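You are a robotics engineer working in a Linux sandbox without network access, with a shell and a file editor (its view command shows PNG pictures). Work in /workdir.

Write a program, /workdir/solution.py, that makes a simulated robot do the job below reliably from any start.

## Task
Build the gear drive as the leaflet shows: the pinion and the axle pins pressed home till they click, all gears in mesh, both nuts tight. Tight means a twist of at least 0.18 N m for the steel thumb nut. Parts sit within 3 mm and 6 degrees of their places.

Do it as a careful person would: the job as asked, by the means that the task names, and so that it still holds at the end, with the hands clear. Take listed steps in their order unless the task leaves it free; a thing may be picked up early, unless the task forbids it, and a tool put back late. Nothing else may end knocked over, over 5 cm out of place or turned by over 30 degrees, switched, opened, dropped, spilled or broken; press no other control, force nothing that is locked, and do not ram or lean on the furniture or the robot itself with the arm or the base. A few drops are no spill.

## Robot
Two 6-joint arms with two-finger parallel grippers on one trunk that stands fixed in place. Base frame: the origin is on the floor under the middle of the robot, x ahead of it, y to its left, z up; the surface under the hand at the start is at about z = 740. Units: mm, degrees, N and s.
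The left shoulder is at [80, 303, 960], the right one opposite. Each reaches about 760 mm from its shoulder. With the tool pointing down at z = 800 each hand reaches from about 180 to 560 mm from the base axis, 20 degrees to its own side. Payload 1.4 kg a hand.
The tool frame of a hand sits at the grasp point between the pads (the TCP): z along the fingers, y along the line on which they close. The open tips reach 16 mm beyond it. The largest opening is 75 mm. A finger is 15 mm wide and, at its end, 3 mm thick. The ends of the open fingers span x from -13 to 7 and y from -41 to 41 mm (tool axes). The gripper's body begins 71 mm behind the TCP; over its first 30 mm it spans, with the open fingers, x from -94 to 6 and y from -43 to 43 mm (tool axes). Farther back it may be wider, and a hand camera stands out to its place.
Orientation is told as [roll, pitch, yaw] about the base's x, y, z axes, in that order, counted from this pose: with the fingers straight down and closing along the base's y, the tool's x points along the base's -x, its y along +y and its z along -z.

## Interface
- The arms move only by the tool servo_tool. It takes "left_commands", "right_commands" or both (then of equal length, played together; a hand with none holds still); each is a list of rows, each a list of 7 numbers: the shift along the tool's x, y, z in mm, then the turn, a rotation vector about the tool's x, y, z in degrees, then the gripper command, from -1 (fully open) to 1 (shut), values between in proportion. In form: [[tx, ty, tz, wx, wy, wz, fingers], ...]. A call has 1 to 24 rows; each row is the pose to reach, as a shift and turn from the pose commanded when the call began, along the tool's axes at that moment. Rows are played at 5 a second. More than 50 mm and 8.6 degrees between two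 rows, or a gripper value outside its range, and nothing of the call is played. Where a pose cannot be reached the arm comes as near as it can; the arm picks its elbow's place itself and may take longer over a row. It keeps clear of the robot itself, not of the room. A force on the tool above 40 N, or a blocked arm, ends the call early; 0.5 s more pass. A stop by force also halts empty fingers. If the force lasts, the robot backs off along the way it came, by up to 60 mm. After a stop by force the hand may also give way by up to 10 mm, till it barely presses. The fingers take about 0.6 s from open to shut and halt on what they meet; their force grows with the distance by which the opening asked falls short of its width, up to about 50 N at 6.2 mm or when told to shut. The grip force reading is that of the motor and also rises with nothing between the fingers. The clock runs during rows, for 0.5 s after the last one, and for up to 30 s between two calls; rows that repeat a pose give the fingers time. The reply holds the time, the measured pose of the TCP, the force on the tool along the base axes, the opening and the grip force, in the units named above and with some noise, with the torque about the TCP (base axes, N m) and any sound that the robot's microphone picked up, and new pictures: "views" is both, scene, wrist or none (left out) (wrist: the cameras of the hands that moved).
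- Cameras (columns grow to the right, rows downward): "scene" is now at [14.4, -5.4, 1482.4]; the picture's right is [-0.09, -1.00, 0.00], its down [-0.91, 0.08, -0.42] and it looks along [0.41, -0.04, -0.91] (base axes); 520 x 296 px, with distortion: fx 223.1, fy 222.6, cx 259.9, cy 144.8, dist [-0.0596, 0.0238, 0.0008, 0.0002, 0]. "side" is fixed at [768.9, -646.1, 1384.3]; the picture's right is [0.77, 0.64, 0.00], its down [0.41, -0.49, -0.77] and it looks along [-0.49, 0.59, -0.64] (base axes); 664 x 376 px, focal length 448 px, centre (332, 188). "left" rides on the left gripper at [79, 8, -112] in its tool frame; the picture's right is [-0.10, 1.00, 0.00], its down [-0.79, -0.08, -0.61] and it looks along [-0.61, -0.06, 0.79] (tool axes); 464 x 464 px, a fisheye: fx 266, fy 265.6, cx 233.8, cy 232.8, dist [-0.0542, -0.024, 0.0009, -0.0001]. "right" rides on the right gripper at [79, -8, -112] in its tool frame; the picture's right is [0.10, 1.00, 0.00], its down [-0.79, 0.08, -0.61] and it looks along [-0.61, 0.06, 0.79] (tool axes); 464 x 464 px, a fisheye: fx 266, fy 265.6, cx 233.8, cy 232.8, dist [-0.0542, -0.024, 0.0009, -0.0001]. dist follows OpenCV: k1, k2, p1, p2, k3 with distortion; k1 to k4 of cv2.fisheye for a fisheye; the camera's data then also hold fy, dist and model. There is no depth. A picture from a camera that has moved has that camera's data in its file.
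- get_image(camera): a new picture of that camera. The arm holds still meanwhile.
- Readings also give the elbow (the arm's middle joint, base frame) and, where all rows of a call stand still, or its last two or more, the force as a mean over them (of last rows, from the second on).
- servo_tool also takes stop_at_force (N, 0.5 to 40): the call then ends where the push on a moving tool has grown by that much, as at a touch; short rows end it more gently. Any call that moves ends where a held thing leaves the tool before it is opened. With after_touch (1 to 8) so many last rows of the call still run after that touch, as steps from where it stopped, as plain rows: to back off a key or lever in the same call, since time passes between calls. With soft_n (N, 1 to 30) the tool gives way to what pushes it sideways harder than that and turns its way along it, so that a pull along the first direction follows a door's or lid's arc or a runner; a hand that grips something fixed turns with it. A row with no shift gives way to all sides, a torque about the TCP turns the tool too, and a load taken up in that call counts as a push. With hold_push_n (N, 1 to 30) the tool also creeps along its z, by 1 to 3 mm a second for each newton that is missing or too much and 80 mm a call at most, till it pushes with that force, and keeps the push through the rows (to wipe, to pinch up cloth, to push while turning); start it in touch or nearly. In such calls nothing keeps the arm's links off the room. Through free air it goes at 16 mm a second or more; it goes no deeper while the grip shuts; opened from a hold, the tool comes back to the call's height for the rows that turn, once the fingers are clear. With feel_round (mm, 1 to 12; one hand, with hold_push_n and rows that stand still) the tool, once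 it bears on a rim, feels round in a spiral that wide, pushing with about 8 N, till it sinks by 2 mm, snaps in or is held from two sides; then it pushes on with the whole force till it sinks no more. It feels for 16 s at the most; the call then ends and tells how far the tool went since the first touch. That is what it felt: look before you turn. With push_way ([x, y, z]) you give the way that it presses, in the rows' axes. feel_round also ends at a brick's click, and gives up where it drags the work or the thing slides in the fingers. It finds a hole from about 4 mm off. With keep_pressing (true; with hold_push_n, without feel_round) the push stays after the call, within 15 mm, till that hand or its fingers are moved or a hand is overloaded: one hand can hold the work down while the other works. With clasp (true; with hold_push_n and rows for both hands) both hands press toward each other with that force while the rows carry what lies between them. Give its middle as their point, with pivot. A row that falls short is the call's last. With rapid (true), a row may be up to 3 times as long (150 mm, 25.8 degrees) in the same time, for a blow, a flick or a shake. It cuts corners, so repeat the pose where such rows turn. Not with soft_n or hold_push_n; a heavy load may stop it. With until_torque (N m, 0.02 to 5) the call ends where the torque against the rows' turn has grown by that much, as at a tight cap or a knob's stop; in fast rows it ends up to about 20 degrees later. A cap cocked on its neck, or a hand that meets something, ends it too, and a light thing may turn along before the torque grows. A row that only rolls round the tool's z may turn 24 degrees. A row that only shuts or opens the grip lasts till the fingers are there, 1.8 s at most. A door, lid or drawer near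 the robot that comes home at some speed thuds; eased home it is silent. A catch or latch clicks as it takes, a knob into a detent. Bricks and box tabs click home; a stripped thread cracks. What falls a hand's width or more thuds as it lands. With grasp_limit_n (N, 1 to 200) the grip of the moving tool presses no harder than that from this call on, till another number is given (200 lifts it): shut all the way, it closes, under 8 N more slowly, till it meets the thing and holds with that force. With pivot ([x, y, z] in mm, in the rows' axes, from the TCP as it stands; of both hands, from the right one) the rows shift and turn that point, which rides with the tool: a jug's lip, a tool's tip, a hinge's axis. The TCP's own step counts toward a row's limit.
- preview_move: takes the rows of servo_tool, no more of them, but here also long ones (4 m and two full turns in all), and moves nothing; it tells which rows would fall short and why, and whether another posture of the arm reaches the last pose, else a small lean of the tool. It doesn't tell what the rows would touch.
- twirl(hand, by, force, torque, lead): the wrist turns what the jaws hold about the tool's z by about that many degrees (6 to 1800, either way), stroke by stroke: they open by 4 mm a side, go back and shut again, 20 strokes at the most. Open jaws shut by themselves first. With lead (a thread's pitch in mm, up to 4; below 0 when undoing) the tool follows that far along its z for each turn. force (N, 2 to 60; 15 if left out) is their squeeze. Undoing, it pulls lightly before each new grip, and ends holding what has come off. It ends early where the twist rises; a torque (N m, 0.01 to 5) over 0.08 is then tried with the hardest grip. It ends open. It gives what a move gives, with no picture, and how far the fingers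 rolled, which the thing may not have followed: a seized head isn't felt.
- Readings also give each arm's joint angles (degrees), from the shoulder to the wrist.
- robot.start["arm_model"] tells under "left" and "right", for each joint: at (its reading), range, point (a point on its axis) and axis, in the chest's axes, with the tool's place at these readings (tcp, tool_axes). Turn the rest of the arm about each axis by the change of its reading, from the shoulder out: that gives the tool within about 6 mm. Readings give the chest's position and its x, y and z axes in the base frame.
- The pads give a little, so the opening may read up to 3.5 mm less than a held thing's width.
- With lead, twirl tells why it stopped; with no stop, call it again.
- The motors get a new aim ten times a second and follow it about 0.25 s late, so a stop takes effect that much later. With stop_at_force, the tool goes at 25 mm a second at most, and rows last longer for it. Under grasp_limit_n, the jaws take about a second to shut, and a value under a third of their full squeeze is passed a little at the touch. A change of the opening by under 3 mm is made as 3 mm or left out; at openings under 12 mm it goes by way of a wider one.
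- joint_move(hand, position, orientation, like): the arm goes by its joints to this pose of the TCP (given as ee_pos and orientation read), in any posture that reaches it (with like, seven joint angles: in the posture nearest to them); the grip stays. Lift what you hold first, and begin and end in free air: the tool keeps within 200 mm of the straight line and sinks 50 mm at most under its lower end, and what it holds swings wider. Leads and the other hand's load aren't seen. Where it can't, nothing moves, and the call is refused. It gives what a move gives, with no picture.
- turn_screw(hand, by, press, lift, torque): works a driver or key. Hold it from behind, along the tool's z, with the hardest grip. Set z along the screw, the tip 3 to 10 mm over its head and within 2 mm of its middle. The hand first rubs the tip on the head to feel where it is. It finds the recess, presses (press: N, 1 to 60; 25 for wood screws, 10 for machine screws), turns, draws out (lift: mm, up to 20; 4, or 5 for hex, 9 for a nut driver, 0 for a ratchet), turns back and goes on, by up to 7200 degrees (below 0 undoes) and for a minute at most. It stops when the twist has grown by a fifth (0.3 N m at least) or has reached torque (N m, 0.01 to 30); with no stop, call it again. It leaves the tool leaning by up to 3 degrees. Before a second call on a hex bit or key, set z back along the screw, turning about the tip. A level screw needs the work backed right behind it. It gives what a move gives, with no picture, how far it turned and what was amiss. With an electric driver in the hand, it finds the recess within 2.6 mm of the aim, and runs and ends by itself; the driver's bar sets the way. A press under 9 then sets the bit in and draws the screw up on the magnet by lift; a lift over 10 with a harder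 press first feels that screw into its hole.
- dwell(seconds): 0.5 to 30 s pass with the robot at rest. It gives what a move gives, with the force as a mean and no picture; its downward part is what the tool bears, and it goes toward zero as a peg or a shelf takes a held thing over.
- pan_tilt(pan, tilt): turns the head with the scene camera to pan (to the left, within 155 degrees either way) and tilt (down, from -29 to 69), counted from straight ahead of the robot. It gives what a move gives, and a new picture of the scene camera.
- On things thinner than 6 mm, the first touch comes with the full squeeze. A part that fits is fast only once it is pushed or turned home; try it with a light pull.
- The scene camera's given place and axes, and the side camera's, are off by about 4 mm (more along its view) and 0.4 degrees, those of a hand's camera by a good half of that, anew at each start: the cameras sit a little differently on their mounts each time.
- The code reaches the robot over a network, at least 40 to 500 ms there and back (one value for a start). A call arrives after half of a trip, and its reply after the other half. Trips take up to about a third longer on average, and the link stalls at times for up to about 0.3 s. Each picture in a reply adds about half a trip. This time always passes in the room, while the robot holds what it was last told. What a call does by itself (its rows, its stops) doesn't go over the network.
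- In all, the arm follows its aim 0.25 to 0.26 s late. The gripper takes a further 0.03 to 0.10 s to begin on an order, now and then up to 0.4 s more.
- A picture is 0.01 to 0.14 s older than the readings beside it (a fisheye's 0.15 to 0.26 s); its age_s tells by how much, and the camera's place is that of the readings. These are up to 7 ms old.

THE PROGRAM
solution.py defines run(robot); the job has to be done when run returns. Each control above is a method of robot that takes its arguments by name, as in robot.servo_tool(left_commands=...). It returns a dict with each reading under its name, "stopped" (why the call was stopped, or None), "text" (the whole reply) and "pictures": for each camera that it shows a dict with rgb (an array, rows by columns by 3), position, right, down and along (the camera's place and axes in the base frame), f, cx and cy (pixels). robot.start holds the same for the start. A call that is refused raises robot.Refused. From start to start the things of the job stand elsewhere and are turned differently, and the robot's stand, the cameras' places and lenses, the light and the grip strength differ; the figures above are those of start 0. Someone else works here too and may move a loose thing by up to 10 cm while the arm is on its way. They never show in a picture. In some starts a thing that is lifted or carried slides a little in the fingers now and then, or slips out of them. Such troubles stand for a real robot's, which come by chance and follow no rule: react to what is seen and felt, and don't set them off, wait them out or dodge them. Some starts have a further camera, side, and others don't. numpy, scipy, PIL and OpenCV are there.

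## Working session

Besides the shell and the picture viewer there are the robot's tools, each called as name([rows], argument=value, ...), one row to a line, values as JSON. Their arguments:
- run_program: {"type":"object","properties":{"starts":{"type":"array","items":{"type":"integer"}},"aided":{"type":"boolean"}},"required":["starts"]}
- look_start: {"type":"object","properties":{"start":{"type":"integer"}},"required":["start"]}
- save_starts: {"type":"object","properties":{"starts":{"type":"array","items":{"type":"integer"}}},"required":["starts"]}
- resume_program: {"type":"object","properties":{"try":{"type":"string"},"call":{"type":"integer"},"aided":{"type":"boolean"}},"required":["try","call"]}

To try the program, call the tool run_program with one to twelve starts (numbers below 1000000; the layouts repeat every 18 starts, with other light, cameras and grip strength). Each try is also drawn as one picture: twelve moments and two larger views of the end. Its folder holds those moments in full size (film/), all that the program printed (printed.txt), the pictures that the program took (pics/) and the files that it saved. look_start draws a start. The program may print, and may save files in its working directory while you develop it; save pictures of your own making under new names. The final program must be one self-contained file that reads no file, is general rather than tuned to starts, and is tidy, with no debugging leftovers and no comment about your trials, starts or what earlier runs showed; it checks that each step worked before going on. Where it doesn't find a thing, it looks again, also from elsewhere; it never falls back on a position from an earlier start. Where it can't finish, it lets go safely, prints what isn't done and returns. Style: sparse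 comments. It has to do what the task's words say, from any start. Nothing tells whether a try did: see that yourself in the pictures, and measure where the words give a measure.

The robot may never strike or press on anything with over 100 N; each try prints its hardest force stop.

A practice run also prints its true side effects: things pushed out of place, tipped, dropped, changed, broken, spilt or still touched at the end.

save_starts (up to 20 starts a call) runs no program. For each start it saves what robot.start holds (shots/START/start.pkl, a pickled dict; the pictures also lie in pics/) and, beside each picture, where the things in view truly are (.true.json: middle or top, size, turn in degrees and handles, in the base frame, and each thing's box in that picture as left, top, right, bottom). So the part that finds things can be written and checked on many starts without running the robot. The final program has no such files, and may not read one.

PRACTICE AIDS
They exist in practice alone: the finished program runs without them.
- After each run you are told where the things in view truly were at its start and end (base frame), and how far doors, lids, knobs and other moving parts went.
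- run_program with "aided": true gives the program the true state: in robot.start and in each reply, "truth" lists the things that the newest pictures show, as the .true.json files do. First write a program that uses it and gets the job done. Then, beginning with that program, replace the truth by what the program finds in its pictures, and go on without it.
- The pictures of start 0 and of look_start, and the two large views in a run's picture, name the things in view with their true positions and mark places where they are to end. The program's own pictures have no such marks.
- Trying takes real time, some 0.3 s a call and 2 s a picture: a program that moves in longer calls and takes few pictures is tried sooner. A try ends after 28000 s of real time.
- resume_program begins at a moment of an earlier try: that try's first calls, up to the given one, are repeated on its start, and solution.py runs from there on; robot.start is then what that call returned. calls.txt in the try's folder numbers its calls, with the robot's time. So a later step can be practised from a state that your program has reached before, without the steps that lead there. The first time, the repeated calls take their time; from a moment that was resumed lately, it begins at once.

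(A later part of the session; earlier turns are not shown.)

```bash
cd /workdir; ls; ls src dev; wc -l src/*; cat dev/build.sh; cat src/j_work.py
```

```text
dev
pics
runs
shots
solution.py
src
start0
v
dev:
build.sh
c1.py
c2.py
c3.py
c4.py
c5.py
cal.pkl
cal3.pkl
core0.py
d1.py
e1.py
e2.py
e3.py
e4.py
e5.py
e6.py
err0.pkl
explore_base.py
geo0.py
kin0.py
ld.py
lg.sh
lib.py
n1.py
n2.py
n3.py
pl2.py
pl3.py
plans.py
res.sh
sheet.py
show.py
sub.py
t1.py
t2.py
t3.py
t4.py
t5.py
t6.py
t7.py
t8.py
wrap.py
x1.py
x2.py
x3.py
x4.py
x5.py
x6.py

src:
a_geometry.py
b_edges.py
c_view.py
d_shapes.py
e_chain.py
f_arm.py
g_room.py
h_find.py
i_bench.py
j_work.py
k_job.py
  114 src/a_geometry.py
   80 src/b_edges.py
  199 src/c_view.py
  198 src/d_shapes.py
  129 src/e_chain.py
  184 src/f_arm.py
   53 src/g_room.py
  116 src/h_find.py
  212 src/i_bench.py
  333 src/j_work.py
  205 src/k_job.py
 1823 total
#!/bin/bash
cd /workdir; cat src/[a-z]_*.py > solution.py; for f in "$@"; do cat dev/$f.py >> solution.py; done; python3 -c "import ast;ast.parse(open('solution.py').read())"


# ---------------------------------------------------------------- handling parts

TILTS = np.array([-35, -25, -16, -8, 0, 8, 16, 25, 33, 40, 47, 54])
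SPOTS = [(90, -110), (300, -100), (300, 110), (90, 130)]
SEARCH = [(0, 0), (0, 0), (1.1, 0), (-1.1, 0), (0, 0), (0, 0.9), (0, -0.9), (2.2, 0), (-2.2, 0),
          (1.2, 1), (-1.2, -1), (1.2, -1), (-1.2, 1), (3.3, 0), (-3.3, 0)]


@dataclass
class Seat:
    """Where a part belongs. Its foot meets its mate at the height mouth, and is in once it is depth below it.

    pitch is the turn after which the part fits again, 0 for any turn.
    """
    pose: np.ndarray
    mouth: float
    pitch: float = 0
    depth: float = 4
    clicks: bool = False

    @property
    def lift(self):
        return self.mouth - self.pose[2, 3]


@dataclass
class Grasp:
    cost: float
    arm: Arm = None
    thing: Thing = None
    grip: Grip = None
    yaw: float = 0
    tilt: float = 0

    @property
    def pose(self):
        turn = heading(self.thing.pose) if self.thing.shape.keyed else 0
        return frame(self.thing.pose[:3, 3], turn * UP) @ self.grip.hand(self.yaw, self.tilt)


@dataclass(eq=False)
class Held:
    """A part in the fingers, with its pose in the hand's frame now and as it was taken."""
    shape: Shape
    grip: Grip
    pose: np.ndarray
    taken: np.ndarray


class Worker(Bench):
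    """Finds, takes and sets parts."""

    def look(self, arm):
        view = arm.view()
        self.sight_plate(arm, view)
        return view

    def look_at(self, spot, arm=None, height=200, scatter=0):
        """A picture of this spot from above, or None where the arm cannot take one."""
        arm = arm or self.arms[int(moved(inverse(self.arms[0].chain.stand), (*spot[:2], 0))[1] < 0)]
        joints, options = self.viewpoints(arm, [spot], (-20, -10, 0, 10, 20, 30, 40), height)
        if not len(joints):
            return None
        costs = abs(joints[:, 5]) / 3 + abs(options[:, 2]) + self.random.uniform(0, scatter, len(joints))
        self.use(arm)
        self.travel(arm, joints[costs.argmin()], look=True, opening=75)
        return self.look(arm)

    def survey(self, arm, scatter=0):
        """Pictures of this arm's half of the mat."""
        spots = np.array(SPOTS) * (-1 if arm.side == 'left' else 1, 1) + self.random.uniform(-scatter, scatter, (4, 2))
        return [view for spot in spots if (view := self.look_at(spot, arm, 200 - scatter, scatter))]

    def prepare(self):
        self.find_stand()
        views = []
        for arm in self.arms:
            self.calibrate(arm)
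            views += self.survey(arm)
        self.update(views)
        for score, pose in candidates(STAND, views):
            if score > 0.4 and self.vacant(pose[:3, 3]):
                self.things.append(Thing(STAND, pose, True))

    def seek(self, shape):
        """The loose things of a kind. Looks for those that are gone, first where they were."""
        def found():
            return len(self.loose(shape)) >= self.wanted[shape.name]

        for thing in [thing for thing in self.things if thing.shape.name == shape.name and thing.lost]:
            views = []
            for scatter in (0, 50, 50):
                spot = thing.pose[:2, 3] + self.random.uniform(-scatter, scatter, 2)
                if not found() and (view := self.look_at(spot, None, 180, scatter)):
                    views.append(view)
                    self.update(views, 400)
        for scatter in (0, 40, 60):
            for arm in self.arms:
                if not found() and (scatter == 0 or not self.loose(shape)):
                    self.update(self.survey(arm, scatter))
        if not self.loose(shape):
            raise Trouble(f'no {shape.name} is to be seen')
        return self.loose(shape)

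    def sight_held(self, arm, view, start, spread):
        """Where the picture shows the part to be in the hand."""
        held, hidden = arm.held, view.held
        hand = inverse(start)
        pivot = frame(moved(hand, PAD)[2] * UP, hand_yaw(hand) * UP)
        view.held = []
        pose, found = measure(view, held.shape, held.shape.edges, inverse(arm.mount) @ start, spread, pivot)
        view.held = hidden
        return arm.mount @ pose, found

    def holds(self, arm):
        return arm.opening > 0.7 * arm.held.grip.width - 1

    def check_hold(self, arm):
        """Looks at the plate and at the part in the fingers, which may have slid."""
        held = arm.held
        if not self.holds(arm):
            raise Trouble(f'the {held.shape.name} has slipped out of the fingers')
        view = self.look(arm)
        pose, found = self.sight_held(arm, view, held.taken, (0.5, 0.4, 1.2, 0.3, 0.6, 1.5))
        slid, other = self.sight_held(arm, view, held.taken, (1.2, 0.5, 5, 0.4, 3, 2))
        if other.hits.sum() > 1.15 * found.hits.sum() + 2 and other.share > SURE:
            trace('slid', untwist(inverse(held.taken) @ slid), found.hits.sum(), other.hits.sum(), len(other.hits))
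            held.pose = held.taken = slid
        elif found.share > 0.35:
            held.pose = pose
        else:
            trace('hold unseen', found.share, other.share)
        return view

    def effort(self, arm, poses, lift, opening, without=()):
        """How awkward it is to work in each pose and to rise from it; infinite where it cannot be done."""
        joints, good = arm.chain.reach(poses)
        costs = np.full(len(poses), np.inf)
        if good.any():
            higher, solved = arm.chain.solve(raised(poses[good], lift), joints[good])
            gaps = self.gap(arm, poses[good], opening, without)
            possible = solved & arm.chain.roomy(higher) & (gaps > 1.8)
            possible &= moved(poses[good], hand_points(round(opening)))[..., 2].min(1) > 2
            strain = np.maximum(0, 65 - higher[:, 2]) / 2 + np.maximum(0, abs(higher[:, 5]) - 60) / 5
            costs[good] = np.where(possible, strain + 60 / np.maximum(gaps, 1), np.inf)
        return costs + self.random.uniform(0, 8 * self.failures, len(costs))

    def plan(self, thing, seat=None):
        """The best grasp of a thing with which it also goes to its seat, if one is given."""
        best = Grasp(np.inf)
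        for arm in self.arms:
            for grip in thing.shape.grips:
                if grip.cost >= best.cost or grip.ahead and seat is not None:
                    continue
                hands = grip.hand(*grid(grip.yaws, TILTS).T)
                opening = grip.width + grip.spare
                start = thing.pose if thing.shape.keyed else frame(thing.pose[:3, 3])
                costs = self.effort(arm, start @ hands, max(25, thing.shape.height - grip.floor + 12), opening, [thing])
                costs = costs.reshape(-1, len(TILTS)) + np.maximum(TILTS, -TILTS / 2) + grip.cost
                if seat is not None and costs.min() < np.inf:
                    put = self.effort(arm, seat.pose @ hands, seat.lift + 16, opening, [thing])
                    put = put.reshape(-1, len(TILTS)) + 2 * np.maximum(TILTS - 25, 0)
                    costs += put if thing.shape.keyed else put.min(0)
                i, j = np.unravel_index(costs.argmin(), costs.shape)
                if costs[i, j] < best.cost:
                    best = Grasp(costs[i, j], arm, thing, grip, grip.yaws[i], TILTS[j])
        return best

    def pick(self, grasp):
        """Closes the fingers on a thing, after a look from high above it and one from close by."""
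        arm, thing, grip = grasp.arm, grasp.thing, grasp.grip
        shape, opening = thing.shape, grip.width + grip.spare
        over = shape.height - grip.floor + 6
        self.use(arm)
        way_down = self.way_up(arm, arm.chain.reach(raised(grasp.pose, over))[0], 80)[::-1]
        self.travel(arm, way_down[0], look=True, opening=opening, grasp_limit_n=200)
        for near in (False, True):
            before = thing.pose
            if near:
                arm.follow(way_down[1:] or way_down, hold=0)
                arm.settle(raised(grasp.pose, over), 1.5)
            self.update([self.look(arm)], 200 if near else 280)
            if thing.lost or thing not in self.things or norm(thing.pose[:3, 3] - before[:3, 3]) > 6:
                raise Trouble(f'the {shape.name} is not where it was')
            if self.gap(arm, grasp.pose, opening, [thing])[0] < 0.5:
                raise Trouble(f'something is in the way of the {shape.name}')
        if norm(arm.miss(grasp.pose)[:2]) > 1.5:
            arm.settle(raised(grasp.pose, over), 1.2)
        for _ in range(3):
            arm.glide(grasp.pose, 3)
            if arm.miss(grasp.pose)[2] > -1.2:
                break
        trace('grip', arm.miss(grasp.pose), arm.force)
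        if arm.miss(grasp.pose)[2] < -3:
            raise Trouble(f'the fingers do not get down round the {shape.name}')
        arm.rest(opening=0, hold=3, look=True)
        if not -4.5 < arm.opening - grip.width < 1.5:
            self.let_go(arm, opening, over + 10)
            raise Trouble(f'the fingers did not close on the {shape.name}')
        view = self.look(arm)
        pose = inverse(arm.pose) @ thing.pose
        pose[1, 3] -= moved(pose, moved(inverse(pose), PAD)[2] * UP + (grip.ahead, 0, 0))[1]
        arm.held = Held(shape, grip, pose, pose)
        pose, found = self.sight_held(arm, view, pose, (1.5, 0.5, 0.5, 0.4, 0.3, 3))
        if found.share > 0.35:
            arm.held.pose = arm.held.taken = pose
        self.things.remove(thing)
        self.wanted[shape.name] -= not thing.fixed
        if shape is STOOD_PIN:
            arm.held.shape = PIN
            self.things.append(Thing(HOLDER, thing.pose, True))

    def let_go(self, arm, opening, rise):
        arm.rest(hold=1)
        arm.rest(opening=opening, hold=3)
        arm.held = None
        arm.glide(raised(arm.pose, rise), 6, look=True)

    def release(self, arm):
        grip = arm.held.grip
        self.let_go(arm, grip.width + grip.spare, arm.held.shape.height - grip.floor + 14)

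    def foot(self, arm):
        return arm.pose @ arm.held.pose

    def height(self, arm):
        return moved(self.foot(arm), arm.held.shape.feet)[:, 2].max()

    def hand_at(self, arm, seat, yaw):
        """The hand's pose that has the held part on its seat, looking as near toward yaw as that allows."""
        turn = wrapped(yaw - hand_yaw(seat.pose @ inverse(arm.held.pose)))
        if seat.pitch:
            turn = np.round(turn / seat.pitch) * seat.pitch
        return seat.pose @ spin(turn) @ inverse(arm.held.pose)

    def bring(self, arm, seat):
        """Carries the held part to over its seat; gives the hand's yaw there."""
        grip = arm.held.grip
        hands = self.hand_at(arm, seat, np.arange(0, 360, 5))
        costs = self.effort(arm, hands, seat.lift + 15, grip.width + grip.spare)
        if costs.min() == np.inf:
            raise Trouble(f'the {arm.held.shape.name} cannot be brought to its place as it is held')
        hand = hands[np.argmin(costs + abs(wrapped(hand_yaw(hands) - 90)) / 30)]
        self.travel(arm, arm.chain.reach(raised(hand, seat.lift + 15))[0], settle=True, look=True)
        return hand_yaw(hand)

    def insert(self, arm, seat):
        """Brings the held part's foot past the mouth, trying spots round the likeliest one."""
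        yaw, held = self.bring(arm, seat), arm.held
        self.check_hold(arm)
        arm.settle(raised(self.hand_at(arm, seat, yaw), seat.lift + 6), 1.2)
        self.check_hold(arm)
        for attempt, aside in enumerate(SEARCH):
            goal = frame(moved(spin(yaw), (*aside, 0))) @ self.hand_at(arm, seat, yaw)
            if attempt or norm(arm.miss(goal)[:2]) > 0.6:
                arm.settle(raised(goal, seat.lift + 6), 0.65)
            arm.glide(raised(goal, seat.lift - 10), 1.4, look=True)
            view = self.check_hold(arm)
            above = self.height(arm) - seat.mouth
            trace('insert', attempt, self.foot(arm)[:2, 3] - seat.pose[:2, 3], above, lean(self.foot(arm)), arm.force)
            if above < -seat.depth:
                return
            if above > 1.8 and len(held.shape.feet) == 1:
                lower = held.pose @ frame(-above * UP)
                held.pose = held.taken = self.sight_held(arm, view, lower, (1.5, 0.4, 0.4, 0.3, 0.6, 1.5))[0]
            arm.glide(raised(arm.pose, 9), 3, hold=0)
        raise Trouble(f'the {held.shape.name} does not go in')

    def set_down(self, arm, seat=None):
        """Stands the held part on a free spot of the mat, if possible one from which it gets to its seat."""
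        held = arm.held
        shape = PARTS[-1] if held.shape is BAR else held.shape
        radius = max(np.hypot(x, y) + r for x, y, r, _, _ in shape.cylinders)
        spots = grid(np.arange(-350, 351, 35), np.arange(-165, 166, 33), [4])
        room = np.minimum.reduce([room_gap(spots, arm.chain.stand)] + [thing.gap(spots) for thing in self.things])
        spots = spots[room > min(radius, 45) + 18] * (1, 1, 0)
        centre = np.r_[(self.foot(arm) if seat is None else seat.pose)[0, 3], -60, 0]
        spots = spots[np.argsort(norm(spots - centre))[:40]]
        poses = frame(spots[:, None], np.outer(np.arange(0, 360, 30), UP)).reshape(-1, 4, 4)
        hands = poses @ inverse(held.pose)
        costs = self.effort(arm, hands, 20, held.grip.width + 16) + norm(poses[:, :3, 3] - centre) / 12
        order = [i for i in np.argsort(costs) if costs[i] < np.inf and self.gap(arm, hands[i], 0, load=held)[0] > 8]
        if not order:
            raise Trouble(f'there is no room to put the {shape.name} down')
        if not shape.keyed:
            order = [i for k, i in enumerate(order) if i // 12 not in np.array(order[:k]) // 12]
        if seat is not None:
            order = sorted(order[:14], key=lambda i: costs[i] + min(self.plan(Thing(shape, poses[i]), seat).cost, 500))
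        self.travel(arm, arm.chain.reach(raised(hands[order[0]], 16))[0], settle=True, look=True)
        self.check_hold(arm)
        goal = self.hand_at(arm, Seat(poses[order[0]], 0), hand_yaw(arm.pose))
        arm.settle(raised(goal, 6), 2)
        arm.glide(raised(goal, -3), 1.5)
        thing = Thing(shape, frame((*self.foot(arm)[:2, 3], 0), heading(self.foot(arm)) * UP))
        held.grip = replace(held.grip, spare=16)
        self.release(arm)
        self.things.append(thing)
        self.wanted[shape.name] += 1
        self.update([self.look(arm)], 200)

    def fetch(self, shape, seat):
        """Takes a part so that it can go to its seat, by way of a nearer spot if need be; gives the arm."""
        for moves in range(4):
            things = self.seek(shape)
            grasp = min((self.plan(thing, seat) for thing in things), key=lambda grasp: grasp.cost)
            direct = grasp.cost < (np.inf if moves or shape is PIN else 110)
            if not direct:
                grasp = min((self.plan(thing) for thing in things), key=lambda grasp: grasp.cost)
            trace('plan', direct, grasp.cost, grasp.arm and grasp.arm.side, grasp.yaw, grasp.tilt)
            if grasp.cost == np.inf:
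                break
            self.pick(grasp)
            grasp.arm.glide(raised(grasp.arm.pose, 22), 4)
            if direct:
                return grasp.arm
            self.set_down(grasp.arm, seat)
        raise Trouble(f'there is no way to take the {shape.name} to its place')

    def recover(self):
        """Gets the hands empty and clear. A part that has slipped out is to be looked for again."""
        for arm in self.arms:
            if arm.held and self.holds(arm):
                with suppress(Trouble):
                    self.set_down(arm)
            if arm.held and not self.holds(arm):
                self.things.append(Thing(arm.held.shape, frame((*self.foot(arm)[:2, 3], 0)), lost=True))
                self.wanted[arm.held.shape.name] += 1
                arm.held = None
            if not arm.held and arm.grip == 1:
                arm.rest(opening=arm.opening + 10, hold=3)
            self.park(arm)
```

```bash
cd /workdir; cat src/k_job.py; cat dev/wrap.py; cat dev/x6.py
```

```text
# ---------------------------------------------------------------- the job

BAR_TOP = DECK + SLEEVE.height + BAR.height
PRESSES = (10, 15, 20, 25, 30)
SNUG, TIGHT = 0.12, 0.33


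class Builder(Worker):
    """The steps of the leaflet."""

    def push_home(self, arm, seat):
        """Lowers the held part and presses it till it clicks or is down; tells whether it is home."""
        def home():
            trace('home', self.foot(arm)[:3, 3] - seat.pose[:3, 3], lean(self.foot(arm)), arm.force, arm.heard)
            return 'snap' in arm.heard if seat.clicks else self.height(arm) < seat.pose[2, 3] + 1.2

        goal = self.hand_at(arm, seat, hand_yaw(arm.pose))
        arm.glide(goal, 4)
        for force in PRESSES if seat.clicks else (4,):
            if home():
                return True
            arm.press(goal, force)
        if not seat.clicks:
            for turn in (4, -4, 8, -8, 0) if arm.held.shape.teeth else (1.5, -1.5, 0):
                if self.height(arm) > seat.pose[2, 3] + 3:
                    arm.press(seat.pose @ spin(turn / len(arm.held.shape.feet)) @ inverse(seat.pose) @ goal, 4)
        return home()

    def inspect(self, view, shape, seat, heights):
        """The part as a picture shows it on its mate, or None."""
        guesses = [Thing(shape, raised(seat.pose, height), True) for height in heights]
        pose, found = max((self.sight(view, guess, (0.8, 0.8, 2.5, 0.3, 0.3, 3)) for guess in guesses),
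                          key=lambda pair: pair[1].share)
        trace('inspect', pose[:3, 3] - seat.pose[:3, 3], heading(pose), found.share)
        return Thing(shape, frame(pose[:3, 3], heading(pose) * UP), True) if found.share > SURE else None

    def place(self, shape, seat):
        """Puts a part on its seat and makes sure that it is home; gives it as a thing."""
        thing, clicked, presses = None, False, 0
        for self.failures in range(9):
            arm, felt, threaded = None, False, thing is not None
            try:
                if thing is None:
                    arm = self.fetch(shape, seat)
                    shape, arm.heard = arm.held.shape, ''
                    self.insert(arm, seat)
                else:
                    grasp = self.plan(thing, seat)
                    if grasp.arm is None:
                        raise Trouble(f'the {shape.name} cannot be gripped where it is')
                    self.pick(grasp)
                    arm = grasp.arm
                threaded = True
                felt = self.push_home(arm, seat)
                presses += 1
            except Trouble as trouble:
                trace('TROUBLE', trouble)
                last = trouble
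            clicked |= bool(arm) and 'snap' in arm.heard
            left = raised(seat.pose, 0 if thing is None else thing.pose[2, 3] - seat.pose[2, 3])
            if thing in self.things:
                self.things.remove(thing)
            if threaded and arm:
                left = frame((*seat.pose[:2, 3], max(self.height(arm), seat.pose[2, 3])), heading(self.foot(arm)) * UP)
                self.release(arm)
                thing = self.inspect(self.look(arm), shape, seat, {0, 0 if felt else left[2, 3] - seat.pose[2, 3]})
            else:
                near = bool(arm) and not self.holds(arm) and norm(self.foot(arm)[:2, 3] - seat.pose[:2, 3]) < 12
                self.recover()
                thing = None
                if not (near or threaded):
                    continue
            for scatter in (0, 60):
                if thing is None and (view := self.look_at(seat.pose[:2, 3], None, 150, scatter)):
                    thing = self.inspect(view, shape, seat, np.arange(0, seat.lift + 1, 5))
            if thing and not threaded:
                self.things = [other for other in self.things if not (other.lost and other.shape is shape)]
                self.wanted[shape.name] -= 1
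            if thing is None and threaded:
                thing = Thing(shape, left, True)
            if thing:
                self.things.append(thing)
                down = thing.pose[2, 3] < seat.pose[2, 3] + (4 if felt else 2.2)
                if down and (clicked or presses > 2 or not seat.clicks):
                    thing.pose[2, 3], self.failures = seat.pose[2, 3], 0
                    return thing
                last = Trouble(f'the {shape.name} does not go home')
        raise last

    def sweep(self, nut):
        """The arm, tilt and yaws of the widest easy stroke round a nut."""
        grip, yaws = NUT.grips[0], np.arange(0, 360, 6)
        best = (-np.inf, None, 0, None)
        for arm in self.arms:
            for tilt in TILTS[1:9]:
                hands = frame(nut.pose[:3, 3]) @ grip.hand(yaws, np.full(len(yaws), tilt))
                costs = self.effort(arm, hands, 16, grip.width + 12, [nut])
                for count in range(5, 27, 3):
                    means = np.mean([np.roll(costs, k) for k in range(count)], 0)
                    score = 30 * np.log(count) - means.min() - abs(tilt)
                    if score > best[0]:
                        best = (score, arm, tilt, yaws[means.argmin()] - 6 * np.arange(count))
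        if best[1] is None:
            raise Trouble('no hand can turn the nut')
        return best[1:]

    def wind(self, arm, nut, idle):
        """Turns the gripped nut on by small steps while it resists; gives the twist that it last took."""
        centre, start = frame(nut.pose[:3, 3]), arm.pose
        for step in range(1, 12):
            arm.follow([arm.joints_for(centre @ spin(-3.5 * step) @ inverse(centre) @ start)], hold=3)
            torque = arm.torque[2] + np.cross(arm.pose[:3, 3] - nut.pose[:3, 3], arm.force)[2] / 1000
            trace('wind', step, torque, idle, (arm.aim - arm.motors)[5], arm.force, arm.opening)
            if not SNUG < torque - idle < TIGHT:
                break
        return torque

    def run_down(self, nut):
        """Turns a nut stroke by stroke till it is tight. The light grip of a stroke slips before it overtightens."""
        arm, tilt, yaws = self.sweep(nut)
        grip, idle = NUT.grips[0], [0.05]
        trace('sweep', arm.side, tilt, yaws[0], yaws[-1])
        hands, opening = grip.hand(yaws, np.full(len(yaws), tilt)), grip.width + 12
        drops = (yaws[0] - yaws) / 360 * THREAD_PITCH
        self.use(arm)
        start = frame(nut.pose[:3, 3]) @ hands[0]
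        self.travel(arm, arm.chain.reach(raised(start, 16))[0], settle=True, look=True, opening=opening)
        for stroke in range(int(9 * THREAD_PITCH / drops[-1])):
            seen, found = self.sight(self.look(arm), nut, (0.5, 0.5, 2, 0.2, 0.2, 1))
            if found.share > SURE:
                nut.pose[2, 3] = np.clip(nut.pose[2, 3] + 0.4 * (seen[2, 3] - 0.5 - nut.pose[2, 3]), BAR_TOP, THREAD_TOP)
            poses = frame(nut.pose[:3, 3]) @ hands
            if stroke == 0:
                arm.glide(poses[0], 2)
            if norm(arm.miss(poses[0])) > 2.5:
                arm.settle(poses[0], 1.5)
            trace('stroke', stroke, nut.pose[2, 3], seen[2, 3], found.share, arm.miss(poses[0]))
            arm.rest(opening=0, hold=3, grasp_limit_n=200)
            if abs(arm.opening - grip.width + 1) > 3:
                raise Trouble('the fingers did not close on the nut')
            torque = self.wind(arm, nut, np.median(idle))
            tight = torque - np.median(idle) >= TIGHT
            if not tight:
                idle.append(min(torque, 0.15))
                ahead = wrapped(yaws - hand_yaw(arm.pose)) < -2
                arm.follow(arm.chain.reach(raised(poses, -1.5 - drops))[0][ahead], grasp_limit_n=20)
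                nut.pose[2, 3] = max(BAR_TOP, nut.pose[2, 3] - drops[-1])
            if tight:
                self.let_go(arm, opening, 25)
                return
            arm.rest(hold=1)
            arm.rest(opening=opening, hold=3)
            arm.follow(arm.chain.reach(frame(nut.pose[:3, 3]) @ hands)[0][-2::-1], look=True)
        raise Trouble('the nut does not get tight')

    def fit_motor(self):
        self.driver = self.place(MOTOR, Seat(frame((RING, 0, DECK)), RING_TOP, 360))

    def fit_pinion(self):
        shaft = moved(self.driver.pose, (SHAFT, 0, 0))[:2]
        self.driver = self.place(PINION, Seat(frame((*shaft, DECK + 26)), DECK + 35.5, depth=3.5, clicks=True))

    def fit_pin(self, k):
        self.place(PIN, Seat(frame((SOCKETS[k], 0, DECK)), SOCKET_TOP, depth=1.8, clicks=True))

    def fit_spacer(self, k):
        self.place(SPACERS[k], Seat(frame((SOCKETS[k], 0, SOCKET_TOP)), DECK + PIN.height))

    def fit_gear(self, k):
        turn = -wrapped(heading(self.driver.pose) - 180, 36) * 10 / 26
        pose = frame((SOCKETS[k], 0, SOCKET_TOP + SPACERS[k].height), turn * UP)
        self.driver = self.place(GEARS[k], Seat(pose, DECK + PIN.height, 360 / 26))

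    def fit_sleeve(self, k):
        self.place(SLEEVE, Seat(frame((STUDS[k], 0, DECK)), STUD_TOP))

    def fit_bar(self):
        self.place(BAR, Seat(frame((0, 0, BAR_TOP - BAR.height)), STUD_TOP, 360))

    def fit_nut(self, k):
        nut = self.place(NUT, Seat(frame((STUDS[k], 0, THREAD_TOP)), STUD_TOP))
        nut.pose[:2, 3] = STUDS[k], 0
        for self.failures in range(5):
            try:
                self.run_down(nut)
                break
            except Trouble as trouble:
                trace('TROUBLE', trouble)
                if self.failures == 4:
                    raise
                self.recover()
        self.failures = 0
        if nut.pose[2, 3] > BAR_TOP + 3:
            raise Trouble('the nut has jammed above the bar')

    def steps(self):
        return ([('the motor', self.fit_motor), ('the pinion', self.fit_pinion)]
                + [(f'axle pin {k + 1}', partial(self.fit_pin, k)) for k in range(3)]
                + [(f'the {SPACERS[k].name}', partial(self.fit_spacer, k)) for k in range(3)]
                + [(f'the {GEARS[k].name}', partial(self.fit_gear, k)) for k in range(3)]
                + [(f'sleeve {k + 1}', partial(self.fit_sleeve, k)) for k in range(2)]
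                + [('the bridge bar', self.fit_bar)]
                + [(f'thumb nut {k + 1}', partial(self.fit_nut, k)) for k in range(2)])


# ---- dev wrapper
import pickle, time, traceback
np.set_printoptions(suppress=True, precision=2, linewidth=190)
CALLS, VIEWS, FITS = [], [], []
import builtins
_log = open('log.txt', 'w')
def note(*a): builtins.print(*a, file=_log, flush=True)
def print(*a): note(*a); builtins.print(*a)
class Spy:
    def __init__(s, robot): s.robot = robot; s.start = robot.start; s.Refused = robot.Refused; s.n = 0; s.t = 0
    def __getattr__(s, name):
        if name.startswith('__') or name == 'robot': raise AttributeError(name)
        def f(**kw):
            r = getattr(s.robot, name)(**kw); s.n += 1; s.t = r.get('time_s', s.t)
            CALLS.append((s.n, name, kw, {k: v for k, v in r.items() if k not in ('pictures', 'text')}))
            for k, v in r.items():
                if k not in s.start and 'mean force' not in k and 'joints allow' not in k and k != 'truth': note(f'   [{s.n}] {k}: {v}')
            return r
        return f
    def __getstate__(s): return {'n': s.n, 't': s.t}
    def __setstate__(s, d): s.__dict__.update(d)
_view = Arm.view
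def view_(arm):
    v = _view(arm); v.n = len(VIEWS)
    VIEWS.append(dict(side=arm.side, joints=arm.joints.copy(), aim=arm.aim.copy(), opening=arm.opening, pic=arm.reply['pictures'][arm.side], prior=v.pose.copy(), view=v, call=arm.robot.n, cov=arm.chain.doubt(arm.joints, arm.mount)[1], truth=arm.reply.get('truth')))
    return v
Arm.view = view_
_fit = fit
def fit(view, model, place, cov, *a, **kw):
    import sys
    f = _fit(view, model, place, cov, *a, **kw); M = place(f.values); who = sys._getframe(1)
    name = getattr(getattr(who.f_locals.get('thing'), 'shape', None), 'name', '')
    FITS.append(dict(n=getattr(view, 'n', -1), who=who.f_code.co_name, name=name, px=view.pixels(moved(M, f.edges[:, :3])), hits=f.hits, M=M, values=f.values, cov=f.cov, prior=cov))
    note(f'     fit v{FITS[-1]["n"]} {who.f_code.co_name} {name} {f.hits.sum()}/{len(f.hits)} {f.values} sd {np.sqrt(np.diag(f.cov))}')
    return f
def dump(bench=None):
    for d in VIEWS:
        v = d.pop('view', None)
        if v is not None: d.update(pose=v.pose, mount=v.mount, held=v.held, gain=v.rgb.mean((0, 1)) / d['pic']['rgb'].mean((0, 1)))
    arms = {a.side: dict(a.chain.__dict__, mount=a.mount, lags=a.lags) for a in bench.arms} if bench else None
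    pickle.dump(dict(calls=CALLS, views=VIEWS, fits=FITS, arms=arms), open('log.pkl', 'wb'))
def trace(*a): note('  ', f"[{len(CALLS)}]", *[np.round(x, 2) if isinstance(x, (float, np.floating)) else x for x in a])
def save(b, name='state'):
    pickle.dump(dict(n=b.robot.n, things=[((PARTS + [HOLDER, STAND]).index(t.shape), t.pose, t.fixed, t.lost) for t in b.things], wanted=b.wanted, driver=getattr(b, 'driver', b.plate).pose,
        arms=[dict(chain=a.chain.__dict__, **{k: getattr(a, k) for k in ('mount', 'mount_cov', 'lags', 'aim', 'grip')}) for a in b.arms]), open(name + '.pkl', 'wb'))
def restore(robot, D):
    S = PARTS + [HOLDER, STAND]
    robot.start = dict(robot.start, pictures={s: dict(rgb=np.zeros((4, 4, 3)), f=1, cx=0, cy=0, right=(1, 0, 0), down=(0, 1, 0), along=(0, 0, 1), position=(0, 0, 0)) for s in ('left', 'right')})
    b = Builder(robot)
    b.things = [Thing(S[n], *r) for n, *r in D['things']]; b.wanted = D['wanted']; b.driver = Thing(None, D['driver'])
    for a, d in zip(b.arms, D['arms']):
        a.chain.__dict__.update(d.pop('chain')); a.__dict__.update(d); a.take(robot.start, a.aim)
    return b
def run(robot):
    robot = Spy(robot); b = Builder(robot); name = 'prepare'
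    try:
        b.prepare(); note([(t.shape.name, t.pose[:2, 3].round().tolist()) for t in b.things])
        for k, (name, step) in enumerate(b.steps()):
            note('STEP', name, robot.t, robot.n); save(b, f'state{k}'); step()
        b.recover()
    except Trouble as e: print(name, e); note(traceback.format_exc())
    finally: dump(b)
```

run_program(starts=[0,4,5,9])

```text
start 0: the simulator could not run this start; take another

start 4: the simulator could not run this start; take another

start 5: the simulator could not run this start; take another

start 9: the simulator could not run this start; take another
```

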